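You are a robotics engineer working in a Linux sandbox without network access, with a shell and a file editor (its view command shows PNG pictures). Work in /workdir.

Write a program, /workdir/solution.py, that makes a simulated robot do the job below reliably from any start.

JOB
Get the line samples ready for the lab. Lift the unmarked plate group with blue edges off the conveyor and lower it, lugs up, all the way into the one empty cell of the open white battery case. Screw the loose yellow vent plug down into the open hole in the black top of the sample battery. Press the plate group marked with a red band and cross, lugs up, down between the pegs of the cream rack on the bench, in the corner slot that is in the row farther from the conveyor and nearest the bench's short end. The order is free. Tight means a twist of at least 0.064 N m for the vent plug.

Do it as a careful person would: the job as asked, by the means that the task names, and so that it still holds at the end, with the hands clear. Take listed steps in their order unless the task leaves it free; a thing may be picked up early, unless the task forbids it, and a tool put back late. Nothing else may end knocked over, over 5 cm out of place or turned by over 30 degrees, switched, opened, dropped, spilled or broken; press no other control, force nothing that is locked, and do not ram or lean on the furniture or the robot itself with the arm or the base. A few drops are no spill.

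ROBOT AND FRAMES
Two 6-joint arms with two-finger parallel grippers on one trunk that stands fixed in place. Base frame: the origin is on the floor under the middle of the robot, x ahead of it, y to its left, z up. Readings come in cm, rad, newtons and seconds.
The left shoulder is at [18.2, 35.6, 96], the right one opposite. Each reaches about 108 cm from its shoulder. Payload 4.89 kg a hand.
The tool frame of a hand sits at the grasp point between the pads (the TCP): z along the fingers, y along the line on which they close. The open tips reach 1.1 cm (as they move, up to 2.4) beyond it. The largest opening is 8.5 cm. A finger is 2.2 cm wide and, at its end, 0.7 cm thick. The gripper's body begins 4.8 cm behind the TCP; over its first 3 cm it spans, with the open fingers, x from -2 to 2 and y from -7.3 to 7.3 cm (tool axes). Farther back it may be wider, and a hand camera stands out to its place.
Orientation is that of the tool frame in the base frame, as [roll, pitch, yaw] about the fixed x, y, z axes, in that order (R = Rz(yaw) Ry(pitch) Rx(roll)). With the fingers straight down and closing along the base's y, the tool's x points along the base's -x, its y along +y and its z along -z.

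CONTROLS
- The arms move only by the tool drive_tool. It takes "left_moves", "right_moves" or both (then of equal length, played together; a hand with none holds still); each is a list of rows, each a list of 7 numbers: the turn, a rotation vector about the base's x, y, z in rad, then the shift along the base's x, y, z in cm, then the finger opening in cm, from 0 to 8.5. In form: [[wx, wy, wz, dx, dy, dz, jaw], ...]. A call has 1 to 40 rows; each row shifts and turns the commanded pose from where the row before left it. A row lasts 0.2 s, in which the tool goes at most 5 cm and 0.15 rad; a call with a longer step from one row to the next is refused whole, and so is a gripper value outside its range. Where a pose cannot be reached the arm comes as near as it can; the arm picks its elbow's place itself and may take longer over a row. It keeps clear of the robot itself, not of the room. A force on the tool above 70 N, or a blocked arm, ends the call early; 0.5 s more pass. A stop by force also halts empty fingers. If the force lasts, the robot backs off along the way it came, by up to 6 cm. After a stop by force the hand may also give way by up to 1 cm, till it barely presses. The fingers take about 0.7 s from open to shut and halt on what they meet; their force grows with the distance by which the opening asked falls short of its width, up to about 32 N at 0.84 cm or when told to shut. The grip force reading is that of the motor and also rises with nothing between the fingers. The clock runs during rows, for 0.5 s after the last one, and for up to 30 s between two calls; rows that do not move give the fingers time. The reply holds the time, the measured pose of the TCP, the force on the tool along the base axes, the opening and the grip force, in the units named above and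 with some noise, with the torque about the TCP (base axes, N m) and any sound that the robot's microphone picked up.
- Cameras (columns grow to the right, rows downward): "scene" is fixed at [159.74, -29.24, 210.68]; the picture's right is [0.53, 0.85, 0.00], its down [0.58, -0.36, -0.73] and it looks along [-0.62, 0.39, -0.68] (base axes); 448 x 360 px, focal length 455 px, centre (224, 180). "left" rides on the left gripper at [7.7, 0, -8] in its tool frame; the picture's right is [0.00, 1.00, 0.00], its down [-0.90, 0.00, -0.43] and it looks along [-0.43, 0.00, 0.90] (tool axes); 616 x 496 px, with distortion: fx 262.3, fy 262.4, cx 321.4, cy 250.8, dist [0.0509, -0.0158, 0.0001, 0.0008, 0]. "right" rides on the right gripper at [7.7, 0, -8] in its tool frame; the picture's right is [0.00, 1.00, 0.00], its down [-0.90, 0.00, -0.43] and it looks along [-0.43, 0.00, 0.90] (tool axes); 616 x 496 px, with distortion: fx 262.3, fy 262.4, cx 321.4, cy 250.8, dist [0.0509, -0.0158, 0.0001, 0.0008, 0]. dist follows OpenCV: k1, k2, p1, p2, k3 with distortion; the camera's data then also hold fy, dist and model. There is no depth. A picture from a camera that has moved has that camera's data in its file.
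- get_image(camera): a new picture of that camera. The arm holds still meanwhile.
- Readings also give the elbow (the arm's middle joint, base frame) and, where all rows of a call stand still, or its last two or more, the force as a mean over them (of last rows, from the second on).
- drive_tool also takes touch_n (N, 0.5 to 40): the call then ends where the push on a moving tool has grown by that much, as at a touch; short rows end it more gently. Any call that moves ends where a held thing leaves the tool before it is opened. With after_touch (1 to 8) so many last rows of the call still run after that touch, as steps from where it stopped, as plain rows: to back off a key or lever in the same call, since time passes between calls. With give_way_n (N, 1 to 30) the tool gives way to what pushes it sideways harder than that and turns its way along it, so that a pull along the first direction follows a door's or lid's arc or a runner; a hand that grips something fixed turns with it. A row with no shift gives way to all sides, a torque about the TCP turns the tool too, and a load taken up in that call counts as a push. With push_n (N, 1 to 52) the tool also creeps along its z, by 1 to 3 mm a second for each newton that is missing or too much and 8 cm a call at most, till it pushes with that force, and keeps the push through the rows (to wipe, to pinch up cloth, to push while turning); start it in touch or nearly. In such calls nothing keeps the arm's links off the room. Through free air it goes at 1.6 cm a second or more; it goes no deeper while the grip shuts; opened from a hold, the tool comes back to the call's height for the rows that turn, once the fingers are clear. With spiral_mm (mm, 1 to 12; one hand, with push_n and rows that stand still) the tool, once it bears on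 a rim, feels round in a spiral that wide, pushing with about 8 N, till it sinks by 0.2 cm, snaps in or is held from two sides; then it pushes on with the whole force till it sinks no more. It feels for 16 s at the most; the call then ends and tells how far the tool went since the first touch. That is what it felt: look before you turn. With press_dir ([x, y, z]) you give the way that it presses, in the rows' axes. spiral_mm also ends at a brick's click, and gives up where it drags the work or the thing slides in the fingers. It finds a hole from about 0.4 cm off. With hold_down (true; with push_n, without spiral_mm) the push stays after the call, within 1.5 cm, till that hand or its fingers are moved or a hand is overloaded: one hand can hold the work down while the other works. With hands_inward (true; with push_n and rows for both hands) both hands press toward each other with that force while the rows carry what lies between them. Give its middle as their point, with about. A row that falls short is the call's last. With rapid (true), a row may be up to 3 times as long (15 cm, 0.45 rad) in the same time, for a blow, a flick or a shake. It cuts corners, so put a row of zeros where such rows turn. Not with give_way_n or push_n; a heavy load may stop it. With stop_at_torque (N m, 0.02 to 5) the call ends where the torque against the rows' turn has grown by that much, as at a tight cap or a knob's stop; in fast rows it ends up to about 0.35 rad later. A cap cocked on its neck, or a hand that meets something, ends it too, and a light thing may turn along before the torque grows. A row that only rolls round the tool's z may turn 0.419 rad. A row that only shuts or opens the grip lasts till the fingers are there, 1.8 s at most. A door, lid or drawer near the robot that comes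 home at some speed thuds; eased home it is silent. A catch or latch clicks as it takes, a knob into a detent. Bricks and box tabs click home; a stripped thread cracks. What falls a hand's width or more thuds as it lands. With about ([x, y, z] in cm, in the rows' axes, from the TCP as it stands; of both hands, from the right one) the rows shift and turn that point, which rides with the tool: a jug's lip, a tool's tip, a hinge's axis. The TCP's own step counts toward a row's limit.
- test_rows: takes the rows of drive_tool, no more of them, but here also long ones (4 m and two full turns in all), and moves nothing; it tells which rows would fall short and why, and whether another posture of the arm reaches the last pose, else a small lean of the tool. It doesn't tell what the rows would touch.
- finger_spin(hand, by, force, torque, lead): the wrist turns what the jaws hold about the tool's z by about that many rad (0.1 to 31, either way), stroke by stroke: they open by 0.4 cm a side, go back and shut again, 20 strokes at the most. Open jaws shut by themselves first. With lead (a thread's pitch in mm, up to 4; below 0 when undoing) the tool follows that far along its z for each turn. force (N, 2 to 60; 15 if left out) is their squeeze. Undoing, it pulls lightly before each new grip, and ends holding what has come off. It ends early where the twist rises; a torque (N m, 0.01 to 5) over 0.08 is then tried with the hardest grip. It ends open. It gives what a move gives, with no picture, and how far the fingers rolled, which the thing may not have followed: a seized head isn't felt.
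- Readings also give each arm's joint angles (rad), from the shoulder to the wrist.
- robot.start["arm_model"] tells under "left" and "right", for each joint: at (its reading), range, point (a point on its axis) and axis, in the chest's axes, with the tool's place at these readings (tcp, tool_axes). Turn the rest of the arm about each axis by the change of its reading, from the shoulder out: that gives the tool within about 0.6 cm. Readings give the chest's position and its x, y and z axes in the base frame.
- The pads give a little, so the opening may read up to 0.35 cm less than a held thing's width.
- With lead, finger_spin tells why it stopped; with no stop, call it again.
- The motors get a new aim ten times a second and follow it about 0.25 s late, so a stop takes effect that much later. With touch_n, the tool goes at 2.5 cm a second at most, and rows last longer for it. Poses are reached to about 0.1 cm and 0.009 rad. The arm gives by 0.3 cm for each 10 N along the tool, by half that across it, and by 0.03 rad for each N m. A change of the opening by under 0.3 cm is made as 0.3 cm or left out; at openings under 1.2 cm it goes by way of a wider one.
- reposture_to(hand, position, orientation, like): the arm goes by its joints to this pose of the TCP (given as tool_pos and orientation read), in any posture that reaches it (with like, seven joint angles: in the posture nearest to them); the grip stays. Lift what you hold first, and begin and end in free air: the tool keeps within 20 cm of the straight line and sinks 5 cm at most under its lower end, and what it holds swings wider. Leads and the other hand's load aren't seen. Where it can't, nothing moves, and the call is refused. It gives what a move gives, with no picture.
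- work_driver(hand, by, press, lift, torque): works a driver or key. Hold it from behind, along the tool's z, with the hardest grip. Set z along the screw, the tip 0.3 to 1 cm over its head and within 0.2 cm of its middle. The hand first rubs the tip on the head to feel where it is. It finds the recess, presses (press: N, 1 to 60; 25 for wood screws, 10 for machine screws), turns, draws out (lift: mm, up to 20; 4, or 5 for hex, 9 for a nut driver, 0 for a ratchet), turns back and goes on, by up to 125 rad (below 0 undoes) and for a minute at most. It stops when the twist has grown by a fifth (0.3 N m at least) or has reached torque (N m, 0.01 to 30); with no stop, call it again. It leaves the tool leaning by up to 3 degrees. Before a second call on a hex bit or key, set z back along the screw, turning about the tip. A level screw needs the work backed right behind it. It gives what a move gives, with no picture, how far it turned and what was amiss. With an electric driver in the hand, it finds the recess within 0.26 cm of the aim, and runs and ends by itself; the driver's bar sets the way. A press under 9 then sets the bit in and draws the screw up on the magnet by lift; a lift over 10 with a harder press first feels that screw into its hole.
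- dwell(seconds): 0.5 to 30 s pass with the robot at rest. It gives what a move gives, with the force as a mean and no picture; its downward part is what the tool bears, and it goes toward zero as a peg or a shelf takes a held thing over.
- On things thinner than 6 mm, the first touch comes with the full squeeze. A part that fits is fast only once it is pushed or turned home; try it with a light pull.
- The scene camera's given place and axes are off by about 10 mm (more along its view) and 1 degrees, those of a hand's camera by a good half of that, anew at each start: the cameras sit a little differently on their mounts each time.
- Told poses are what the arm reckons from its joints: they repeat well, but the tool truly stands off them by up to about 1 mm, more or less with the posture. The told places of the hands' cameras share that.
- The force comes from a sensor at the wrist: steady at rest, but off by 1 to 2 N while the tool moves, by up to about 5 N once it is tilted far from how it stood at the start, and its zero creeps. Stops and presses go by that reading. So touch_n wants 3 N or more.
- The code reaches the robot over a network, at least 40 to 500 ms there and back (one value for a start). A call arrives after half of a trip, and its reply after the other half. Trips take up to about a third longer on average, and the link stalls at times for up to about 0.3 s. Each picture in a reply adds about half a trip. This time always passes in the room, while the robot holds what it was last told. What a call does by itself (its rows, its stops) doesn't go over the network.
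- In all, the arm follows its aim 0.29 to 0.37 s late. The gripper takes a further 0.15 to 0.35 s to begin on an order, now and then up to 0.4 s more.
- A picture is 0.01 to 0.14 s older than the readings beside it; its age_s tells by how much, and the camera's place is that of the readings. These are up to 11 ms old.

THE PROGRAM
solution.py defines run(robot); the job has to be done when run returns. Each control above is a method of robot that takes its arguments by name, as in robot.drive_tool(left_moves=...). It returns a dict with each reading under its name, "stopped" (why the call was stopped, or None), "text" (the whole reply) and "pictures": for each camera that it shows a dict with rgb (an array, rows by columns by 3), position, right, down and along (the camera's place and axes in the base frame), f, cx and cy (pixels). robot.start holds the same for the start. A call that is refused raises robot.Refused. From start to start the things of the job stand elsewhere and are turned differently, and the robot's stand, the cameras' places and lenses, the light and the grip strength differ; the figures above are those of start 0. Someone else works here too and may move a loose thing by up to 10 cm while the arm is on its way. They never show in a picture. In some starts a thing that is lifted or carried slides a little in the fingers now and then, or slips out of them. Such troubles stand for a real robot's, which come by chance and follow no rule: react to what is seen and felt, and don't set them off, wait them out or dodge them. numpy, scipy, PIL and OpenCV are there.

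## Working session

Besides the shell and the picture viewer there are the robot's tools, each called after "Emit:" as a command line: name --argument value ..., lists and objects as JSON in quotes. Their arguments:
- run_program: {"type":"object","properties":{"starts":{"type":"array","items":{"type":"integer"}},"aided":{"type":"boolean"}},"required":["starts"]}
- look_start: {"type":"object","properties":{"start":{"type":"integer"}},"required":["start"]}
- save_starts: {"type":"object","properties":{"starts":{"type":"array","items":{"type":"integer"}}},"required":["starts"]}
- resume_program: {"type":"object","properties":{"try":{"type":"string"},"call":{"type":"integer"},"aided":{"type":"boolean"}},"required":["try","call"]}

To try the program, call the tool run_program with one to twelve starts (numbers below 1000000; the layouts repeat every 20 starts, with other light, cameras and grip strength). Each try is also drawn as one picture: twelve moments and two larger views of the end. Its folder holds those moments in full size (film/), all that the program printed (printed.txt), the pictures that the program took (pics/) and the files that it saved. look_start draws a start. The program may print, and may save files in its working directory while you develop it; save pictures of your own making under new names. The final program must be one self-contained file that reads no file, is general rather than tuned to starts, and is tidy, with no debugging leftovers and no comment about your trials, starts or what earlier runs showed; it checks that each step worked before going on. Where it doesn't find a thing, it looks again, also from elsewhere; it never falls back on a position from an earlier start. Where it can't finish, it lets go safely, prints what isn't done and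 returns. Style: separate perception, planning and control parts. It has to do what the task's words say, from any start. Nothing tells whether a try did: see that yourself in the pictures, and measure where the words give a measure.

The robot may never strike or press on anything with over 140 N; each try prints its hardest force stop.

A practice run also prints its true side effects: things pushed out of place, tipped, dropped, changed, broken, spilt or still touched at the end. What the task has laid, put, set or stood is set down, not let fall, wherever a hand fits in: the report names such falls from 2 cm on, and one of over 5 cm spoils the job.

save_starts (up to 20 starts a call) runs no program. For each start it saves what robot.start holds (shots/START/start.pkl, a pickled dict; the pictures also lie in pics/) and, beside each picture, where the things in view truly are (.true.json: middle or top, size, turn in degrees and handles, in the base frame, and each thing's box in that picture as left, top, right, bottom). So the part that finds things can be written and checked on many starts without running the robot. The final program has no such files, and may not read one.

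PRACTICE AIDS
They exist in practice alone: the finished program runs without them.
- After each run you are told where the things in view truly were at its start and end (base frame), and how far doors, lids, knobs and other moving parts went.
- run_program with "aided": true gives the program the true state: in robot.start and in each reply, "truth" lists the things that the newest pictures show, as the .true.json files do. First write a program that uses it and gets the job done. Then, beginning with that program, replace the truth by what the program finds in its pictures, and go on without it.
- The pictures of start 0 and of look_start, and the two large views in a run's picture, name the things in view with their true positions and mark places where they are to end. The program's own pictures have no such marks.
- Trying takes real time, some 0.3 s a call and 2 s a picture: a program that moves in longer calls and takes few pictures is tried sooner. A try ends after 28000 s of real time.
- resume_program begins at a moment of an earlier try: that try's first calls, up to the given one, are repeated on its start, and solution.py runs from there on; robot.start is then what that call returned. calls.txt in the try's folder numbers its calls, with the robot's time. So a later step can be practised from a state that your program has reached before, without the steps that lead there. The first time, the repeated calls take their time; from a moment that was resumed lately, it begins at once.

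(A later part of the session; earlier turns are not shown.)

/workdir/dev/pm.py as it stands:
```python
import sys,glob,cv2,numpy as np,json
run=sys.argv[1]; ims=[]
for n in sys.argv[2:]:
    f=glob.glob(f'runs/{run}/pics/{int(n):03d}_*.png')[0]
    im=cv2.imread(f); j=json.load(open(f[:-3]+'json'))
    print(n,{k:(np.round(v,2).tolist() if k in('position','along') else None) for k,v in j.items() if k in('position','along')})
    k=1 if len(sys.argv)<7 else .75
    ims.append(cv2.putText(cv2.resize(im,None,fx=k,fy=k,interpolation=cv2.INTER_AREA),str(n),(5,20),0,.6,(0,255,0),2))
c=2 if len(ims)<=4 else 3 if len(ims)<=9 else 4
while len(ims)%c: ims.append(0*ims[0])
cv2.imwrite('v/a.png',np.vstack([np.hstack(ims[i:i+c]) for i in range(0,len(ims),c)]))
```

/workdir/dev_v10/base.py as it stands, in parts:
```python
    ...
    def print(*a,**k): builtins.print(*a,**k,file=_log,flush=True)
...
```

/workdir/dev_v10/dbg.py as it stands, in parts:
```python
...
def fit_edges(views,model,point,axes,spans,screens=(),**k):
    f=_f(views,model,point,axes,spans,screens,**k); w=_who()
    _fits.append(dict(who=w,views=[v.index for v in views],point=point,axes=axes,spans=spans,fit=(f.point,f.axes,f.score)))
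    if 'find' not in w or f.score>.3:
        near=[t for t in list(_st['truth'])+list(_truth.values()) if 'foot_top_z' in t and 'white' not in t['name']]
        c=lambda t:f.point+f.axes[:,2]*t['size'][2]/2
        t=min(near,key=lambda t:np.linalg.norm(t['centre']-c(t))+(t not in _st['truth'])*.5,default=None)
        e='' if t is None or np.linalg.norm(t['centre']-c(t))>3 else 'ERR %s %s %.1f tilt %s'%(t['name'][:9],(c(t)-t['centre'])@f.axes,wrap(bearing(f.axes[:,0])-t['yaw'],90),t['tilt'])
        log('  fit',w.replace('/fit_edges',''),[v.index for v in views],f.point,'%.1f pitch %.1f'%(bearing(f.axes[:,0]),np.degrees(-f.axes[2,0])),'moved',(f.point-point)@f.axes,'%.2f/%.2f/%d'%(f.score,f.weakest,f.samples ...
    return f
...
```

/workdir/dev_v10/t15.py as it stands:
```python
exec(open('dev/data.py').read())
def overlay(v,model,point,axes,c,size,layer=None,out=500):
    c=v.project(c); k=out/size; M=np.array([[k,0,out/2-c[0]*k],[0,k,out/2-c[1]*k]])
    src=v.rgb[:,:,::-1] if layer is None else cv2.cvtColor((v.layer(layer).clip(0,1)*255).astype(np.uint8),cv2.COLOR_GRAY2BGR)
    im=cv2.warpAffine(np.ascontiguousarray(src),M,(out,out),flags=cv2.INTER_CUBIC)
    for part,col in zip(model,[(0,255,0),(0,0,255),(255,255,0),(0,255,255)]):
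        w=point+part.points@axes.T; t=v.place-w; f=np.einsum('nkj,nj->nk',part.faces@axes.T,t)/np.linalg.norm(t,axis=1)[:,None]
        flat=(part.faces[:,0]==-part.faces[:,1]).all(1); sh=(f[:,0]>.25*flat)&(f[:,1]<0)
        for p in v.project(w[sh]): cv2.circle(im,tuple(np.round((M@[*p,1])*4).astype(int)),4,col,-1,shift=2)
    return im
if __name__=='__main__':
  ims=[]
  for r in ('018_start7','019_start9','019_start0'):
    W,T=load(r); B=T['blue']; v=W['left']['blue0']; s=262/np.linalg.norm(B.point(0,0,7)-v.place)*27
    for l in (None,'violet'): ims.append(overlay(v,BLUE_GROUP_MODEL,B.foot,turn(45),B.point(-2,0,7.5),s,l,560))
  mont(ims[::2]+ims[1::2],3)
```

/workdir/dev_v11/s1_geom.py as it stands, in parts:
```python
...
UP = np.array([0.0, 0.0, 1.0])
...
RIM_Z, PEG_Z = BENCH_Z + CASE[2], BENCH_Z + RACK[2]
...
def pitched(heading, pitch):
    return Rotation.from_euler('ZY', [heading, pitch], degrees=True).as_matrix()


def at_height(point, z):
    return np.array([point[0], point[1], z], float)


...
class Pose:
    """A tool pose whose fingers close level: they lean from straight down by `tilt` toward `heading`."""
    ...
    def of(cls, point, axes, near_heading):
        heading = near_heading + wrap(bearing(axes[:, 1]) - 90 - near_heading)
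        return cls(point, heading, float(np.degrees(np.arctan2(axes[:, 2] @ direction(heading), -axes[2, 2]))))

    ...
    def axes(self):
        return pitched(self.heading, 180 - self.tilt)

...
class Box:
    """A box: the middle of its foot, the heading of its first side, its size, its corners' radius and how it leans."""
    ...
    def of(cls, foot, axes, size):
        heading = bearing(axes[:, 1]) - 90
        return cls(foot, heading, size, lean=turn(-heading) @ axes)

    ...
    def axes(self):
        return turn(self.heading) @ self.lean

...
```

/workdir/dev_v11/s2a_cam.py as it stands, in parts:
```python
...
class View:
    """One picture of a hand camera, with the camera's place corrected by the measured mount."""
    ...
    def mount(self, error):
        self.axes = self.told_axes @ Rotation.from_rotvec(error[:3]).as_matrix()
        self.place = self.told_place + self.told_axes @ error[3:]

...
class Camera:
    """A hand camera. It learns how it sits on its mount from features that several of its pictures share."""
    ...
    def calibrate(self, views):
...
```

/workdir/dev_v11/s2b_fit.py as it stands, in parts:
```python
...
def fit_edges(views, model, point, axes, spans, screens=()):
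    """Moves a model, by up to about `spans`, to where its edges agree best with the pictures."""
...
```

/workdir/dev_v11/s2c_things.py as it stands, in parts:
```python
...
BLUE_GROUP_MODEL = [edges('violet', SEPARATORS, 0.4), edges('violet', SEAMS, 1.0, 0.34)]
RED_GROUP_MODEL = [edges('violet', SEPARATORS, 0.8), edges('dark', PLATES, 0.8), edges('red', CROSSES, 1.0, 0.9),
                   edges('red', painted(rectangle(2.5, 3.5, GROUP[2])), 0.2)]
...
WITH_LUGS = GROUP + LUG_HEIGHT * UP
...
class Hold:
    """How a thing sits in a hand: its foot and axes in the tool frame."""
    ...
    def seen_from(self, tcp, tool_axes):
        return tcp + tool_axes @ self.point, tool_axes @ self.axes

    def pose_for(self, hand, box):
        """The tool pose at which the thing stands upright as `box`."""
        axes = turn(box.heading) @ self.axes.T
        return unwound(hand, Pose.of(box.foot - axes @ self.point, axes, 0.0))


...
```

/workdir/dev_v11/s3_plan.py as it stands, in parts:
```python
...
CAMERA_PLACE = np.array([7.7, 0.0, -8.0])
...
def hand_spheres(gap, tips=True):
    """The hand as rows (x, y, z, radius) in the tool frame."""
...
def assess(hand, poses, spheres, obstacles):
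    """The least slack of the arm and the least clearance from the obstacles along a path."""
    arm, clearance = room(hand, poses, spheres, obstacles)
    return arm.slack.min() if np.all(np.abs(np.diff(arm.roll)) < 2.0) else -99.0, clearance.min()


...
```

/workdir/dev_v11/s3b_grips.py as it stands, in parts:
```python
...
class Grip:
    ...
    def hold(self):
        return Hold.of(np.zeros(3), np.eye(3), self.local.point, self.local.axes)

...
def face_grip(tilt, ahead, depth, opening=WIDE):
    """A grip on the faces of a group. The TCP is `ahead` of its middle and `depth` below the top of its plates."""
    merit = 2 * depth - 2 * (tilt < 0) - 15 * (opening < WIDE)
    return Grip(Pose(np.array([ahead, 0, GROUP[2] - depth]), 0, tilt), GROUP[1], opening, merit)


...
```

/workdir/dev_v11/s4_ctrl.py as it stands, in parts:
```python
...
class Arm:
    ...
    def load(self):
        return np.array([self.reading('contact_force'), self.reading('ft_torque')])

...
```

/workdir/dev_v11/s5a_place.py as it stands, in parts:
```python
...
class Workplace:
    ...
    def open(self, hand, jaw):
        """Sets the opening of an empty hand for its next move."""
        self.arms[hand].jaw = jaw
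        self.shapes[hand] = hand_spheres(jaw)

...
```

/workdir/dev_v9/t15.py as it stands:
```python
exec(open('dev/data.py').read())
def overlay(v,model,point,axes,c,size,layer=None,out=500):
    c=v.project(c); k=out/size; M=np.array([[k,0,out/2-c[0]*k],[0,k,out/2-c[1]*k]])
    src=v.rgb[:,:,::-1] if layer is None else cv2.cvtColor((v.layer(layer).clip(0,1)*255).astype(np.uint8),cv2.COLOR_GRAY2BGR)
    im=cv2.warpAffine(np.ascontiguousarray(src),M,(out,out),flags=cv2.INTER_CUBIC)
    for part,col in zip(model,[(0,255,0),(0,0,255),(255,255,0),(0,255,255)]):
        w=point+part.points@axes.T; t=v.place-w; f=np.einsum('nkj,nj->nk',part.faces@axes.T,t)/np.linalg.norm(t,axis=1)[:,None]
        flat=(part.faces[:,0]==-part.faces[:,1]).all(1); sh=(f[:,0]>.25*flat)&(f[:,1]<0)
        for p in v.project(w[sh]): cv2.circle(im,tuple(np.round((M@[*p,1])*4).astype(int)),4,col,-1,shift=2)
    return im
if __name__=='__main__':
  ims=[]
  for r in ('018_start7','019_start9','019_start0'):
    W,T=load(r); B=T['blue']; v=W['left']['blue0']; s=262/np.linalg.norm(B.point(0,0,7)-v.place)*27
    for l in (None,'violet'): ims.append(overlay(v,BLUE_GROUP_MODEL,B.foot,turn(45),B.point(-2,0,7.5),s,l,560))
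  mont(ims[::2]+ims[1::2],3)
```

View /workdir/v/a.png

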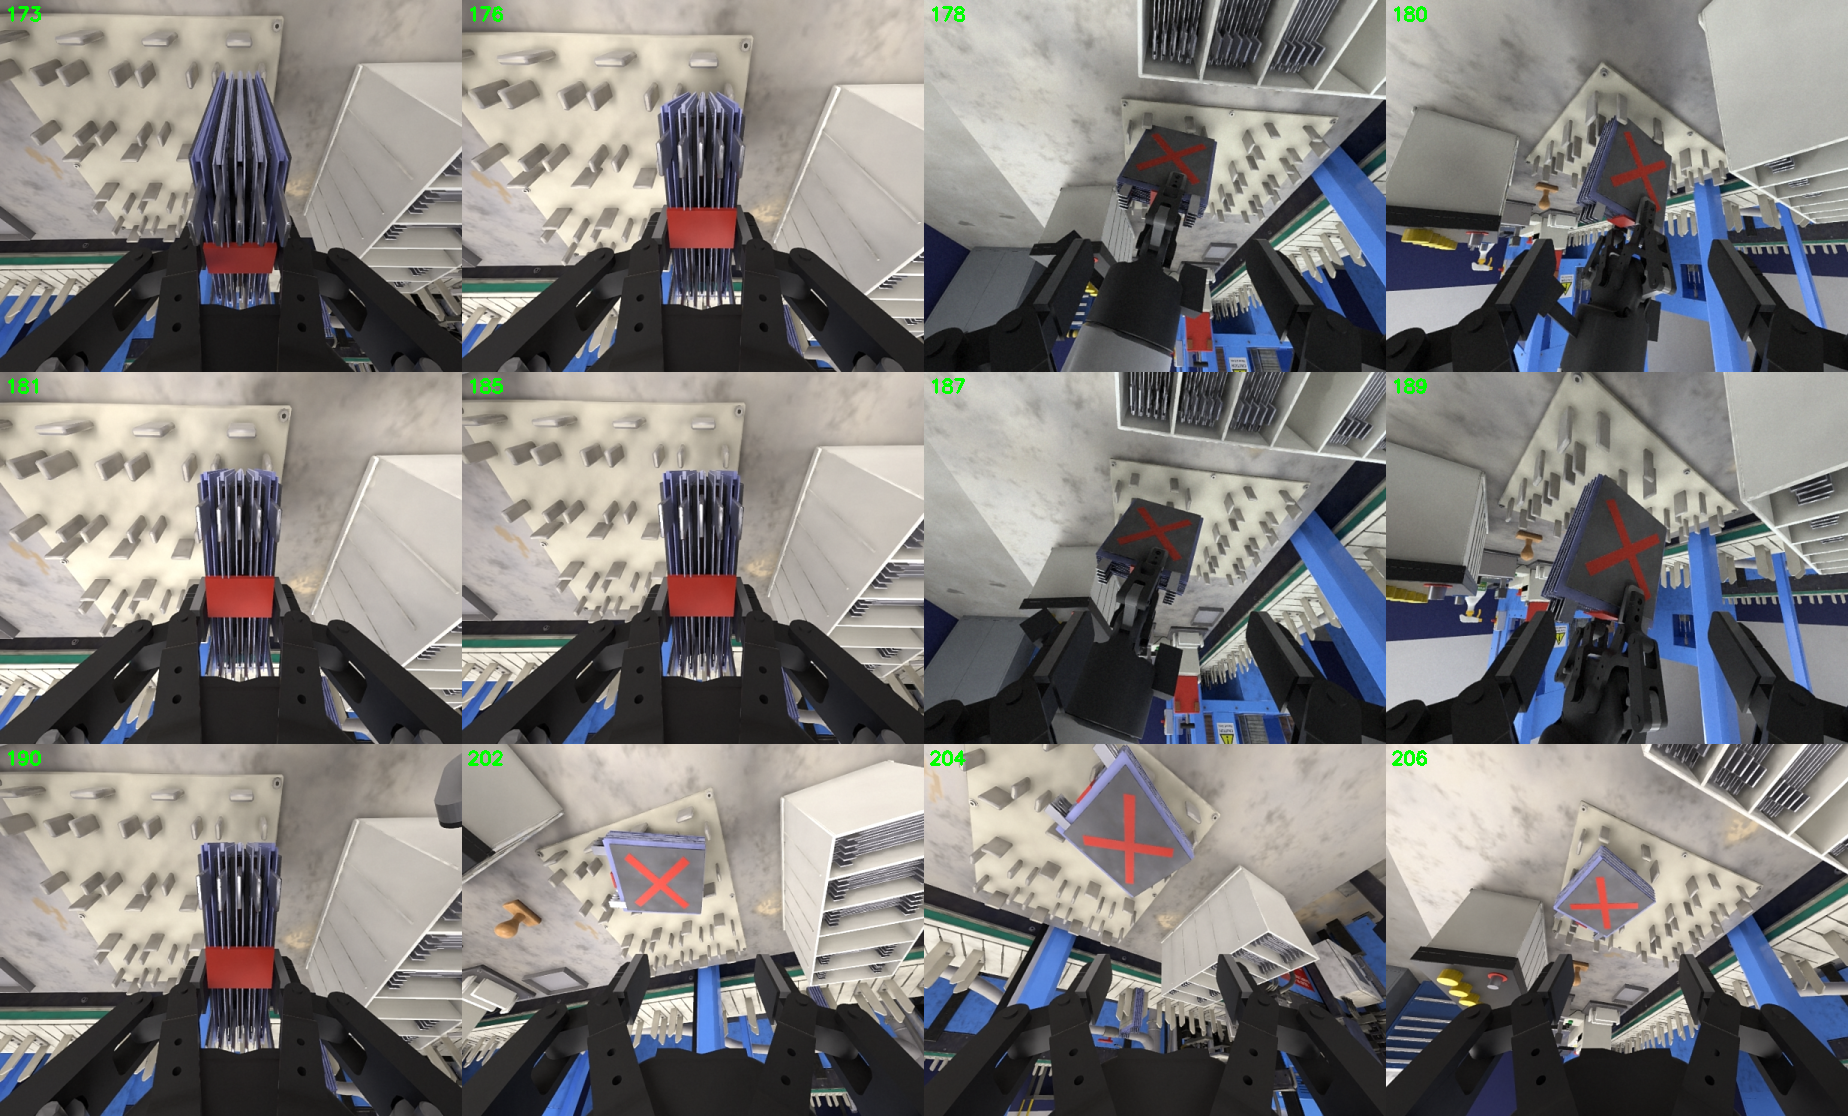

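```bash
cd /workdir; cat > dev/cl.py <<'EOF'
exec(open('dev/t15.py').read().split("if __name__")[0])
import json,sys
CAM_AX=np.array([[0,1,0],[-.9,0,-.43],[-.43,0,.9]]).T; CAM_AX=Rotation.from_matrix(CAM_AX).as_matrix()
def pic(run,n,gap):
    f=glob.glob(f'runs/{run}/pics/{n:03d}_*.png')[0]; p=json.load(open(f[:-3]+'json')); p['rgb']=cv2.imread(f)[:,:,::-1]
    v=View(p,gap); v.hand=f.split('_')[-1][:-4]; v.n=n; return v
def mounts(run):
    f=f'v/mnt_{run}.pkl'
    if not os.path.exists(f):
        E={}
        for h in('left','right'):
            ns=sorted(int(g.split('/')[-1][:3]) for g in glob.glob(f'runs/{run}/pics/*_{h}.png'))[1:7]
            c=Camera(); c.calibrate([pic(run,n,8.5) for n in ns]); E[h]=c.error
        pickle.dump(E,open(f,'wb'))
    return pickle.load(open(f,'rb'))
def getv(run,n,gap=8.5):
    v=pic(run,n,gap); v.mount(mounts(run)[v.hand]); return v
def frame(v):
    ax=v.told_axes@CAM_AX.T; return v.told_place-ax@CAMERA_PLACE,ax
EOF
cat > dev/t56.py <<'EOF'
exec(open('dev/cl.py').read())
run='050_start185'; print(mounts(run))
M=RED_GROUP_MODEL+BLUE_GROUP_MODEL
def fit_held(views,hold,fr,verbose=True):
    tcp,ta=fr
    holds=[(tcp-s*UP,ta) for s in range(5)]+[(tcp,ta@pitched(0,s)) for s in(-42,-28,-14,14,28,42)]
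    fits=[fit_edges(views,M,*hold.seen_from(*f),[1.2,.2,.8,0,7,0]) for f in holds]
    for f in fits:
        b=Box.of(f.point,f.axes,WITH_LUGS)
        if verbose: print('   ',f.point,'pitch %.1f'%np.degrees(np.arcsin(-f.axes[2,0])),'%.2f %d -> %.0f'%(f.score,f.samples,(f.score-.3)*f.samples))
    return max(fits,key=lambda f:(f.score-.3)*f.samples)
for n,side in((121,[]),(124,[]),(124,[127,129]),(139,[136,138]),(173,[]),(181,[178,180]),(190,[187,189])):
    v=getv(run,n,3.7); fr=frame(v); P=Pose.of(*fr,45); print(n,P)
    g=face_grip(20,.3,2.3)
    f=fit_held([getv(run,k) for k in side]+[v],g.hold,fr); h=Hold.of(f.point,f.axes,*fr)
    slot=Box(np.array([82.7,-1.4,90.8]),45,WITH_LUGS); p=h.pose_for('right',replace(slot,foot=at_height(slot.foot,PEG_Z+2.5)))
    print(' =>',f.point,p,assess('right',[p],hand_spheres(3.8),[])[0])
EOF
python dev/t56.py; sed -n 1,194p dev/s2b_fit.py
```

```text
{'left': array([ 0.  ,  0.  ,  0.  , -0.39, -0.31,  0.45]), 'right': array([ 0.01,  0.  ,  0.  ,  0.03,  0.95, -1.27])}
121 Pose(point=array([ 82.82,  -1.39, 110.31]), heading=45.208113984312604, tilt=20.053288717527735)
    [ 83.14  -1.13 100.17] pitch -4.7 0.63 185 -> 61
    [83.34 -0.94 97.53] pitch -5.3 0.81 184 -> 93
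    [83.34 -0.94 97.52] pitch -5.3 0.81 184 -> 94
    [83.35 -0.93 97.52] pitch -5.3 0.80 186 -> 93
    [83.48 -0.8  95.8 ] pitch -5.6 0.60 205 -> 62
    [ 87.16   3.31 100.97] pitch -40.3 0.40 50 -> 5
    [ 87.35   3.13 100.77] pitch -39.4 0.38 50 -> 4
    [83.28 -0.99 98.13] pitch -5.0 0.74 182 -> 80
    [82.76 -1.51 99.64] pitch 6.1 0.35 180 -> 9
    [80.36 -3.93 99.6 ] pitch 27.1 0.23 165 -> -12
    [79.32 -4.82 99.96] pitch 34.1 0.21 153 -> -15
 => [83.34 -0.94 97.52] Pose(point=array([ 83.03,  -1.03, 110.89]), heading=np.float64(45.000000000000014), tilt=14.750000000000009) 2.508941328338693
124 Pose(point=array([ 82.89,  -1.23, 107.1 ]), heading=44.68166854818992, tilt=15.014921988907279)
    [83.4  -0.83 97.46] pitch 1.8 0.31 187 -> 1
    [83.45 -0.84 95.32] pitch 0.6 0.27 207 -> -5
    [82.93 -1.34 93.04] pitch 4.1 0.30 231 -> -1
    [82.77 -1.48 93.04] pitch 5.3 0.30 229 -> -1
    [82.88 -1.14 92.79] pitch -1.1 0.27 210 -> -7
    [86.14  1.85 95.67] pitch -25.9 0.56 46 -> 12
    [86.25  1.97 95.8 ] pitch -26.8 0.56 46 -> 12
    [83.87 -0.34 96.17] pitch -11.6 0.54 156 -> 37
    [80.9  -3.4  96.24] pitch 23.4 0.25 182 -> -10
    [80.33 -3.97 96.32] pitch 28.3 0.19 167 -> -19
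    [79.47 -4.81 96.96] pitch 34.2 0.15 161 -> -24
 => [83.87 -0.34 96.17] Pose(point=array([ 83.34,  -0.75, 109.07]), heading=np.float64(45.000000000000036), tilt=3.3750000000000053) -2.030861933010357
124 Pose(point=array([ 82.89,  -1.23, 107.1 ]), heading=44.68166854818992, tilt=15.014921988907279)
    [83.84 -0.4  95.86] pitch -5.5 0.18 695 -> -86
    [83.96 -0.28 93.81] pitch -8.1 0.24 702 -> -44
    [84.07 -0.15 94.07] pitch -8.1 0.25 696 -> -37
    [84.16 -0.1  94.  ] pitch -8.1 0.24 701 -> -43
    [83.49 -0.88 93.26] pitch -1.4 0.19 734 -> -81
    [86.19  1.93 95.4 ] pitch -25.3 0.18 628 -> -73
    [84.11  0.09 94.47] pitch -11.6 0.42 705 -> 86
    [84.07  0.03 94.73] pitch -11.6 0.40 691 -> 71
    [81.23 -2.87 95.22] pitch 12.0 0.11 805 -> -152
    [80.63 -3.67 96.13] pitch 24.8 0.10 790 -> -156
    [77.27 -6.35 98.77] pitch 48.4 0.11 659 -> -127
 => [84.11  0.09 94.47] Pose(point=array([ 83.36,  -0.94, 110.83]), heading=np.float64(45.0), tilt=3.375000000000007) -2.750454686600932
139 Pose(point=array([ 82.89,  -1.1 , 111.  ]), heading=44.71848526394567, tilt=14.88486638398955)
    [83.27 -0.82 99.59] pitch 1.9 0.18 767 -> -89
    [83.86 -0.18 97.76] pitch -8.0 0.26 779 -> -32
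    [83.88 -0.21 97.75] pitch -8.0 0.26 780 -> -28
    [83.89 -0.19 97.74] pitch -8.0 0.26 781 -> -28
    [83.31 -0.8  96.92] pitch 1.0 0.19 831 -> -92
    [85.69  1.6  99.15] pitch -23.8 0.20 706 -> -72
    [83.93  0.3  98.34] pitch -12.7 0.39 762 -> 65
    [84.09  0.09 98.65] pitch -12.1 0.43 754 -> 97
    [81.65 -2.41 98.73] pitch 15.0 0.14 832 -> -133
    [ 80.05  -3.79 100.19] pitch 28.2 0.13 780 -> -136
    [ 77.71  -6.57 102.89] pitch 50.0 0.10 687 -> -139
 => [84.09  0.09 98.65] Pose(point=array([ 83.38,  -0.76, 110.52]), heading=np.float64(45.0), tilt=2.7916666666666696) -2.9607823890074343
173 Pose(point=array([ 82.79,  -1.26, 110.29]), heading=45.11165616704494, tilt=19.674385082044942)
    [83.02 -0.98 99.08] pitch -4.3 0.85 187 -> 102
    [83.03 -0.97 99.08] pitch -4.3 0.84 185 -> 100
    [83.05 -0.96 98.55] pitch -4.3 0.74 183 -> 80
    [83.26 -0.72 95.02] pitch -4.6 0.53 219 -> 51
    [83.26 -0.72 94.98] pitch -4.6 0.52 222 -> 49
    [ 88.08   4.49 101.97] pitch -41.7 0.49 29 -> 6
    [ 85.26   1.6  100.25] pitch -24.2 0.29 156 -> -1
    [83.01 -1.   99.09] pitch -4.3 0.83 185 -> 99
    [ 82.68  -1.32 100.17] pitch 1.2 0.38 193 -> 16
    [ 78.71  -5.26 100.88] pitch 34.7 0.20 135 -> -14
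    [ 79.14  -4.88 100.09] pitch 32.4 0.22 153 -> -11
 => [83.02 -0.98 99.08] Pose(point=array([ 83.03,  -1.04, 109.3 ]), heading=np.float64(45.000000000000036), tilt=15.333333333333332) 3.4728566487970483
181 Pose(point=array([ 83.07,  -1.16, 106.22]), heading=45.09727022459276, tilt=15.549383256891188)
    [84.35 -0.06 94.16] pitch -8.1 0.21 764 -> -71
    [83.76 -0.6  93.67] pitch -8.7 0.22 777 -> -66
    [83.14 -1.22 93.01] pitch 0.1 0.18 749 -> -88
    [83.09 -1.27 92.98] pitch 0.7 0.18 755 -> -91
    [83.68 -0.69 91.59] pitch -2.5 0.15 823 -> -127
    [85.73  1.4  95.12] pitch -24.4 0.26 615 -> -22
    [84.45  0.12 94.26] pitch -15.4 0.51 785 -> 167
    [84.47  0.14 94.25] pitch -15.4 0.52 785 -> 174
    [81.39 -2.98 94.86] pitch 17.6 0.13 802 -> -134
    [80.32 -4.15 95.92] pitch 30.7 0.13 792 -> -137
    [79.78 -4.38 96.37] pitch 33.9 0.12 808 -> -145
 => [84.47  0.14 94.25] Pose(point=array([ 83.63,  -0.44, 110.14]), heading=np.float64(45.00000000000001), tilt=0.1666666666666778) -4.27120332481266
190 Pose(point=array([ 83.05,  -1.13, 110.52]), heading=45.11420366629088, tilt=15.525778762428324)
    [83.91 -0.35 98.97] pitch -5.7 0.19 716 -> -76
    [83.53 -0.71 97.54] pitch -4.9 0.19 719 -> -78
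    [83.11 -1.19 97.29] pitch 0.1 0.19 738 -> -83
    [83.65 -0.75 97.48] pitch -4.9 0.18 726 -> -84
    [84.49  0.19 96.28] pitch -8.7 0.16 745 -> -106
    [85.69  1.41 99.35] pitch -24.4 0.23 610 -> -40
    [84.57  0.35 98.6 ] pitch -16.5 0.44 615 -> 85
    [84.63  0.34 98.42] pitch -16.5 0.51 711 -> 149
    [81.23 -3.06 99.15] pitch 17.6 0.13 780 -> -131
    [ 79.87  -4.62 101.22] pitch 35.7 0.14 732 -> -118
    [ 79.38  -4.96 101.72] pitch 38.0 0.13 723 -> -121
 => [84.63  0.34 98.42] Pose(point=array([ 83.65,  -0.41, 110.32]), heading=np.float64(45.00000000000004), tilt=-0.9999999999999885) -4.885406758446251
# ======================================================================================================
# Perception: finding things from above, and fitting their edges
# ======================================================================================================

class Ground:
    """A patch of the room seen from above, onto which the pictures are laid at a given height."""
    CELL = 0.25

    def __init__(self, views, low=(15, -80), high=(135, 90)):
        self.views, self.low = views, np.array(low, float)
        self.grid = np.stack(np.meshgrid(*(np.arange(a, b, self.CELL) for a, b in zip(low, high))), -1)

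    def evidence(self, layer, *levels):
        """How well the pictures agree that a quality is there; what few pictures see counts for less."""
        total, count = np.zeros((2, *self.grid.shape[:2]), np.float32)
        for view, z in itertools.product(self.views, levels):
            points = np.dstack([self.grid, np.full(self.grid.shape[:2], z)])
            pixels = view.project(points)
            seen = view.sees(pixels) & (np.linalg.norm(points - view.place, axis=-1) < 75)
            total += seen * np.sqrt(sample(view.layer(layer), pixels).clip(0))
            count += seen
        return (total / (count + 0.3 * len(levels))) ** 2

    def stencil(self, patches, heading, radius):
        """Patches (x, y, length, width, weight) as a kernel; each weight is spread over its patch."""
        n = int(radius / self.CELL) + 1
        local = np.stack(np.meshgrid(*[np.arange(-n, n + 1) * self.CELL] * 2), -1) @ turn(heading)[:2, :2]
        kernel = np.zeros(local.shape[:2], np.float32)
        for x, y, length, width, weight in patches:
            inside = np.clip((np.array([length, width]) / 2 - np.abs(local - [x, y])) / self.CELL + 0.5, 0, 1).prod(-1)
            kernel += weight * inside / inside.sum()
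        return kernel

    def search(self, clues, headings, count=3, apart=3.0):
        """The best places (score, point, heading) for clues, which are pairs of an evidence map and patches."""
        radius = max(np.hypot(abs(x) + a / 2, abs(y) + b / 2) for _, patches in clues for x, y, a, b, _ in patches)
        best, angle = np.full((2, *self.grid.shape[:2]), -9.0)
        for heading in headings:
            score = sum(cv2.filter2D(image, -1, self.stencil(patches, heading, radius), borderType=cv2.BORDER_CONSTANT)
                        for image, patches in clues)
            angle[score > best] = heading
            best = np.maximum(best, score)
        places = []
        for _ in range(count):
            peak = np.unravel_index(best.argmax(), best.shape)
            places.append((float(best[peak]), self.grid[peak], float(angle[peak])))
            best[np.linalg.norm(self.grid - self.grid[peak], axis=-1) < apart] = -9.0
        return places


@dataclass
class Edges:
    """Sample points on edges of a thing, in its own frame, that show as a step or a line in one layer."""
    layer: str
    points: np.ndarray
    tangents: np.ndarray
    inward: np.ndarray      # toward the side where the layer is high
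    faces: np.ndarray       # two normals: the edge shows where the first faces the camera and the second does not
    line_width: float = 0.0


def edges(layer, segments, spacing=0.5, line_width=0.0):
    """Edges from segments (start, end, inward, shown face, hidden face)."""
    rows = []
    for a, b, *rest in (np.array(segment, float) for segment in segments):
        count = max(1, int(np.linalg.norm(b - a) / spacing))
        rows += [[a + (b - a) * (k + 0.5) / count, (b - a) / np.linalg.norm(b - a), *rest] for k in range(count)]
    rows = np.array(rows)
    return Edges(layer, rows[:, 0], rows[:, 1], rows[:, 2], rows[:, 3:], line_width)


def mirrored(segments):
    """The segments with their mirror images in x and y."""
    return [np.array(segment) * [x, y, 1] for segment in segments for x in (-1, 1) for y in (-1, 1)]


def box_outline(low, high, keep):
    """The edges of a box whose shown and hidden face `keep` accepts."""
    corners, segments = np.array([low, high], float), []
    for (i, j), first, second in itertools.product(itertools.permutations(range(3), 2), (0, 1), (0, 1)):
        a, b = corners.copy()
        a[i] = b[i] = corners[first, i]
        a[j] = b[j] = corners[second, j]
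        faces = (2 * first - 1) * np.eye(3)[i], (2 * second - 1) * np.eye(3)[j]
        if keep(*faces):
            segments.append((a, b, -faces[0] - faces[1], *faces))
    return segments


def painted(corners):
    """The edges of a convex patch on a level face."""
    corners = np.array(corners, float)
    return [(a, b, corners.mean(0) - (a + b) / 2, UP, -UP) for a, b in zip(corners, np.roll(corners, -1, 0))]


def rectangle(length, width, z):
    return [(x * length / 2, y * width / 2, z) for x, y in ((-1, -1), (1, -1), (1, 1), (-1, 1))]


def cylinder_outline(x, y, radius, height, foot=0.0):
    segments = []
    for angle, (z, cap) in itertools.product(range(0, 360, 15), ((foot, -UP), (foot + height, UP))):
        out, across = direction(angle), 0.1 * direction(angle + 90)
        middle = np.array([x, y, z]) + radius * out
        segments += [(middle - across, middle + across, -out - cap, *faces) for faces in ((out, cap), (cap, out))]
    return segments


@dataclass
class Fit:
    point: np.ndarray
    axes: np.ndarray
    score: float            # near 1 where the edges that should show do so, near 0 where none does
    weakest: float          # the same for the part of the model that agrees least
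    samples: int

    def box(self, size):
        return Box.of(self.point, self.axes, size)


PROFILE = np.linspace(-1, 1, 81)


def nudged(point, axes, step, pivot):
    """A pose after a step (x, y, z, and turns about x, y, z in degrees) in its own frame."""
    turned = axes @ Rotation.from_rotvec(step[3:], degrees=True).as_matrix()
    return point + axes @ step[:3] + (axes - turned) @ pivot, turned


def probe(view, part, point, axes, spans, pivot, screens):
    """Edge strength across each visible sample, and how far along that profile a step of the pose moves it."""
    world = point + part.points @ axes.T
    toward = view.place - world
    distance = np.linalg.norm(toward, axis=1)
    facing = np.einsum('nkj,nj->nk', part.faces @ axes.T, toward) / distance[:, None]
    flat = (part.faces[:, 0] == -part.faces[:, 1]).all(1)
    pixels = view.project(world)
    shown = (facing[:, 0] > 0.25 * flat) & (facing[:, 1] < 0) & view.sees(pixels) & (distance < 70)
    for screen in screens:
        sight = world[:, None] + toward[:, None] * np.linspace(0.04, 0.9, 16)[:, None]
        shown &= screen.distance(sight.reshape(-1, 3)).reshape(len(world), -1).min(1) > 0
    if not shown.any():
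        return None
    local, world, pixels, scale = part.points[shown], world[shown], pixels[shown], view.lens[0, 0] / distance[shown]
    run = view.project(world + 0.05 * part.tangents[shown] @ axes.T) - pixels
    run /= np.linalg.norm(run, axis=1, keepdims=True) + 1e-9
    across = run[:, ::-1] * [1, -1]
    across *= np.sign(((view.project(world + 0.05 * part.inward[shown] @ axes.T) - pixels) * across).sum(1))[:, None]
    moves = np.zeros((len(world), 6))
    for k in np.flatnonzero(spans):
        moved, turned = nudged(point, axes, 0.01 * np.eye(6)[k], pivot)
        moves[:, k] = ((view.project(moved + local @ turned.T) - pixels) * across).sum(1) / 0.01
    extent = np.maximum(np.abs(moves) @ spans, 4.0)
    blur = np.maximum(np.maximum(extent / 14, 1.0), 0.04 * scale)

    def values(offset):
        centres = pixels[:, None] + (PROFILE * extent[:, None] + offset[:, None])[..., None] * across[:, None]
        spread = (0.12 * scale).clip(1.0, 4.0)[:, None, None] * run[:, None]
        return sum(sample(view.layer(part.layer), centres + k * spread) for k in (-1, 0, 1)) / 3

    if part.line_width:
        half = np.maximum(part.line_width * scale, 1.5 * blur)
        strength = values(0 * half) - (values(half) + values(-half)) / 2
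    else:
        strength = (values(blur) - values(-blur) + values(0.5 * blur) - values(-0.5 * blur)) / 1.5
    strength = strength.clip(0) * view.sees(pixels[:, None] + (PROFILE * extent[:, None])[..., None] * across[:, None])
    strength /= strength.max(1, keepdims=True) + 0.04
    return strength, moves / extent[:, None], np.sqrt(scale / 10).clip(0.5, 1.3)


def fit_edges(views, model, point, axes, spans, screens=()):
    """Moves a model, by up to about `spans`, to where its edges agree best with the pictures."""
    spans = np.array(spans, float)
    free, pivot = np.flatnonzero(spans), 0.7 * max(part.points[:, 2].max() for part in model) * UP
    ticks = np.linspace(-1, 1, 9 if len(free) < 4 else 7 if len(free) < 5 else 5)
    steps = np.zeros((len(ticks) ** len(free), 6))
    steps[:, free] = list(itertools.product(ticks, repeat=len(free)))
    while True:
        found = [(*seen, np.full(len(seen[0]), k)) for view in views for k, part in enumerate(model)
                 if (seen := probe(view, part, point, axes, spans, pivot, screens))]
        if not found:
            return Fit(point, axes, 0.0, 0.0, 0)
        strength, moves, weight, part = (np.concatenate(column) for column in zip(*found))
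        index = ((moves * spans).astype(np.float32) @ steps.T.astype(np.float32) * 40 + 40.5).astype(np.intp)
        agreement = np.take_along_axis(strength, index, 1)
        scores = weight @ agreement / weight.sum() - 0.002 * (steps ** 2).sum(1)
        best = scores.argmax()
        point, axes = nudged(point, axes, steps[best] * spans, pivot)
        if spans[:3].max() < 0.16:
            weakest = min(agreement[part == k, best].mean() for k in set(part))
            return Fit(point, axes, float(scores[best]), float(weakest), len(weight))
        spans = spans * 0.5
```

```bash
cd /workdir; ls runs/050_start189/pics/*.png | sed 's/.*\///;s/.png//' | tr '\n' ' '; sed -n 85,110p runs/050_start189/calls.txt | tr '\n' ';'; cat dev/s2d_fallen.py; cat dev/t20.py
```

```text
000_left 000_right 000_scene 003_right 006_right 008_right 010_right 013_right 016_right 020_left 023_left 025_left 028_left 030_left 033_left 037_right 040_right 042_right 045_right 049_right 059_right 093_right 096_right 104_right 106_right 108_right 111_right 113_right 127_right 129_right 131_right 134_right 136_right 139_right 141_right 147_left 149_left 152_left 154_left 156_left 164_left 166_left 168_left 175_right 177_right 178_left 200_left 202_left 210_right 212_right 217_right 219_right 85 203.1 s drive_tool;86 203.3 s get_image;87 205.7 s drive_tool;88 205.9 s get_image;89 210.3 s drive_tool;90 212.6 s drive_tool;91 214.3 s drive_tool;92 224.1 s drive_tool;93 228.2 s drive_tool;94 230.9 s drive_tool;95 234.1 s drive_tool;96 236.8 s drive_tool;97 238.6 s drive_tool;98 240.2 s drive_tool;99 240.4 s get_image;100 243.1 s drive_tool;101 243.4 s get_image;102 247.4 s drive_tool;103 247.7 s get_image;104 252.0 s drive_tool;105 252.3 s get_image;106 256.6 s drive_tool;107 256.8 s get_image;108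 274.2 s drive_tool;109 274.5 s get_image;110 279.1 s drive_tool;# ======================================================================================================
# Perception: things that have fallen
# ======================================================================================================

class Space:
    """A block of the room above the bench, without what the known things fill."""
    CELL = 0.7

    def __init__(self, views, screens, low, high):
        self.views, self.screens, self.low = views, screens, np.array([*low, BENCH_Z - 2])
        ranges = (np.arange(a, b, self.CELL) for a, b in zip(self.low, [*high, BENCH_Z + 36]))
        self.grid = np.stack(np.meshgrid(*ranges, indexing='ij'), -1)
        self.empty = self.is_empty(self.grid)

    def is_empty(self, points):
        return np.all([screen.distance(points) > 0.3 for screen in self.screens], axis=0)

    def evidence(self, layer):
        """High where many of the pictures show a colour."""
        total = 0
        for view in self.views:
            pixels = view.project(self.grid)
            total = total + view.sees(pixels) * sample(relief(view.layer(layer), cv2.MORPH_DILATE, 5), pixels)
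        return gaussian_filter((total / len(self.views)) ** 2 * self.empty, 1.0, mode='constant')

    def values(self, evidence, points):
        cells = ((points - self.low) / self.CELL + 0.5).astype(np.intp)
        return evidence.ravel()[np.ravel_multi_index(np.moveaxis(cells, -1, 0), evidence.shape, mode='clip')]

    def peaks(self, evidence, count):
        tops = (evidence == maximum_filter(evidence, 5)) & (evidence > 0.2 * evidence.max())
        return self.grid[tops][np.argsort(-evidence[tops])[:count]]


def climb(rate, middles, random):
    """Poses (middles, axes) that `rate` likes, the best first: random ones at the middles, bettered step by step."""
    axes = Rotation.random(len(middles), random).as_matrix()
    kept = np.argsort(-rate(middles, axes))[:150]
    middles, axes = middles[kept], axes[kept]
    for spread in np.repeat([2.0, 1.4, 1.0, 0.6, 0.3], 3):
        steps = spread * random.normal(size=(40, 6)) * (np.arange(40) > 0)[:, None]
        near = middles[:, None] + steps[:, :3], axes[:, None] @ Rotation.from_rotvec(0.14 * steps[:, 3:]).as_matrix()
        rates = rate(*near)
        middles, axes = (each[np.arange(len(kept)), rates.argmax(1)] for each in near)
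    order = np.argsort(-rates.max(1))
    return middles[order], axes[order]


def find_fallen_group(kind, space):
    """A plate group in any attitude, or None. One that rests on a face is preferred to one that leans."""
    marks = [(space.evidence(layer), np.vstack(points) - kind.size[2] / 2 * UP) for layer in ('violet', 'red')
             if (points := [part.points[::3] for part in kind.model if part.layer == layer])]

    def rate(middles, axes):
        sunk = BENCH_Z - 0.7 - middles[..., 2] + np.abs(axes[..., 2, :]) @ (kind.size - LUG_HEIGHT * UP) / 2
        return sum(space.values(evidence, middles[..., None, :] + points @ axes.swapaxes(-1, -2)).mean(-1)
                   for evidence, points in marks) - 0.02 * sunk.clip(0)

    def fit(box, turns):
        return fit_edges(space.views, kind.model, box.foot, box.axes, np.r_[1.4, 1.4, 1.4, turns], space.screens)

    random, boxes = np.random.default_rng(0), []
    blobs = space.peaks(gaussian_filter(sum(evidence for evidence, _ in marks), 5, mode='constant'), 3)
    for blob in blobs:
        for middle, axes in zip(*climb(rate, blob + random.normal(0, 3.5, (20000, 3)), random)):
            box = Box.around(middle, axes, kind.size)
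            if all(np.linalg.norm(box.foot - known.foot) > 2.5 or abs(box.axes[:, 0] @ known.axes[:, 0]) < 0.95
                   for known in boxes):
                boxes.append(box)
    boxes = sorted(boxes, key=lambda box: -rate(box.middle, box.axes))[:12]
    leaning = sorted((fit(box, [10, 10, 10]) for box in boxes), key=lambda fit: -fit.score)[:3]
    rated = []
    for box in (each.box(kind.size) for each in leaning):
        upright = np.eye(3)[np.abs(box.axes[2]).argmax()]
        righting = Rotation.align_vectors([UP], [box.axes @ upright * np.sign(box.axes[2] @ upright)])[0]
        resting = Box.around(box.middle, righting.as_matrix() @ box.axes, kind.size)
        rated += [(1.0, fit(box, [6, 6, 6])), (1.1, fit(resting, 6 * upright))]
    return kind.best(rated)


def with_open_end_as_foot(plug, views):
    """The plug is a cap, dull inside. An end that no picture shows counts as half as bright as its wall."""
    def shine(point, outward):
        seen = [(view, view.project(point)) for view in views
                if outward @ (view.place - point) > 0.2 * np.linalg.norm(view.place - point)]
        return [sample(view.layer('yellow') * view.layer('light'), pixel) for view, pixel in seen if view.sees(pixel)]

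    axis = plug.axes[:, 2]
    wall = shine(plug.middle + (PLUG_RADIUS * UP if abs(axis[2]) < 0.5 else 0.8 * UP + 1.2 * END), UP) or [0.0]
    foot, top = (np.mean(shine(plug.middle + side * axis * PLUG_HEIGHT / 2, side * axis) or 0.5 * np.mean(wall))
                 for side in (-1, 1))
    return plug if foot < top else plug.end_for_end


def find_fallen_plug(kind, space):
    """The vent plug on an end or on its side, or None. One that rests on the bench is preferred."""
    attitudes, rated = [(np.eye(3), 0)] + [(pitched(heading, 90), 20) for heading in range(0, 180, 30)], []
    for peak, (axes, swing) in itertools.product(space.peaks(space.evidence('yellow'), 8), attitudes):
        box = Box.around(peak, axes, kind.size)
        starts = [(1.0, box.foot, np.ones(3))]
        if box.bottom < BENCH_Z + 2:
            starts.append((1.1, box.foot + (BENCH_Z - box.bottom) * UP, 1 - np.abs(axes[2]).round()))
        rated += [(rating, fit_edges(space.views, kind.model, foot, axes, [*1.2 * free, swing, 0, 0], space.screens))
                  for rating, foot, free in starts]
    plug = kind.best((rating, fit) for rating, fit in rated if space.is_empty(fit.box(kind.size).middle))
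    return plug and with_open_end_as_foot(plug, space.views)


def find_fallen(kind, space):
    return (find_fallen_plug if kind is LOOSE_PLUG else find_fallen_group)(kind, space)


exec(open('dev/data.py').read())
import json,sys
def layout(s):
    T={}; plugs=[]
    for f in glob.glob(f'shots/{s}/pics/*.true.json'):
        d=json.load(open(f)); d=d if isinstance(d,list) else d.get('things',d)
        for t in d:
            T[t['name']]=t
    slot=at_height(T['plate group']['centre']-56.8*U-21.7*V,90.8); b=T['dry sample battery']
    blue=Box(at_height(T['plate group']['centre'],92),45,WITH_LUGS)
    red=at_height(T['red-crossed plate group']['centre'],90) if 'red-crossed plate group' in T else slot+[-39.6,-.7,-.8]
    return dict(slot=Box(slot,45,WITH_LUGS),rack=Box(slot+10.25*U-11.25*V-.8*UP,45,RACK),blue=blue,red=Box(red,45,WITH_LUGS),case=Box(red+[26.2,16.3,0],45,CASE),
      bat=Box(at_height(b['centre'],90),b['yaw']+90,SAMPLE_BATTERY.size),plug=Box(at_height(slot-16.5*U+11.45*V,90),0,LOOSE_PLUG.size))
def laden(G): return np.vstack([hand_spheres(G.width),np.c_[G.hold.point+GROUP_SPHERES[:,:3]@G.hold.axes.T,GROUP_SPHERES[:,3]]])
if __name__=='__main__':
  for s in range(20):
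    L=layout(s); F=furniture(L['rack'],L['blue']); t=time.time(); o=[]
    def tr(f):
        try: return f()
        except Trouble as e: return str(e)
    obs=F+[L['case'],L['rack']]+battery_parts(L['bat'])
    m=plan_transfer('right',BENCH_GRIPS,both_ways(L['red']),both_ways(L['slot']),obs); G=m.grip
    a=G.pose('right',m.thing).shifted(4*UP)
    b=G.pose('right',m.target).shifted(8.8*UP); o.append('%.1f/%.1f'%assess('right',[b,b.shifted(-3.2*UP)],laden(G),obs[:-1])); w=tr(lambda:route('right',a,b,laden(G),obs,True))
    o+=[(m.thing.heading,G.local.tilt,round(13.3-float(G.local.point[2]),1),G.opening,m.target.heading),w if isinstance(w,str) else [(*p.point.round().astype(int).tolist(),int(p.heading)) for p in w[:-1]]]
    r=plan_plug('right',L['plug'],L['bat'].point(CELL_X[0],VENT_Y,BATTERY[2]),F+[L['case'],L['red'],L['rack']]+battery_parts(L['bat'],CELL_X[0])); o.append(r and 't%d pick %d %d..%d'%(r.tilt,r.pick.thing.heading,r.first,r.last))
    g=L['blue']
    while (m:=plan_belt_grip('left',g,L['blue'],F+[L['case']])) is None:
        P=plan_drag('left',g,L['blue'],F+[L['case']]); o.append('drag t%d'%(P.grip.local.tilt)); g=P.target
    print(s,*o,'%.1fs'%(time.time()-t))
```

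```bash
cd /workdir; python dev/pm.py 050_start189 113 127 129 131 134 136 139 141
```

```text
113 {'position': [39.66, -12.45, 113.77], 'along': [0.51, 0.5, -0.7]}
127 {'position': [69.83, -12.56, 129.22], 'along': [0.65, 0.3, -0.7]}
129 {'position': [79.58, -25.8, 125.98], 'along': [0.21, 0.8, -0.57]}
131 {'position': [65.96, 3.51, 125.92], 'along': [0.75, -0.35, -0.56]}
134 {'position': [79.54, -25.85, 125.98], 'along': [0.22, 0.79, -0.57]}
136 {'position': [65.98, 3.48, 125.97], 'along': [0.75, -0.35, -0.57]}
139 {'position': [76.01, -14.65, 121.4], 'along': [-0.4, 0.32, -0.86]}
141 {'position': [58.57, -15.12, 124.28], 'along': [0.51, 0.27, -0.82]}
```

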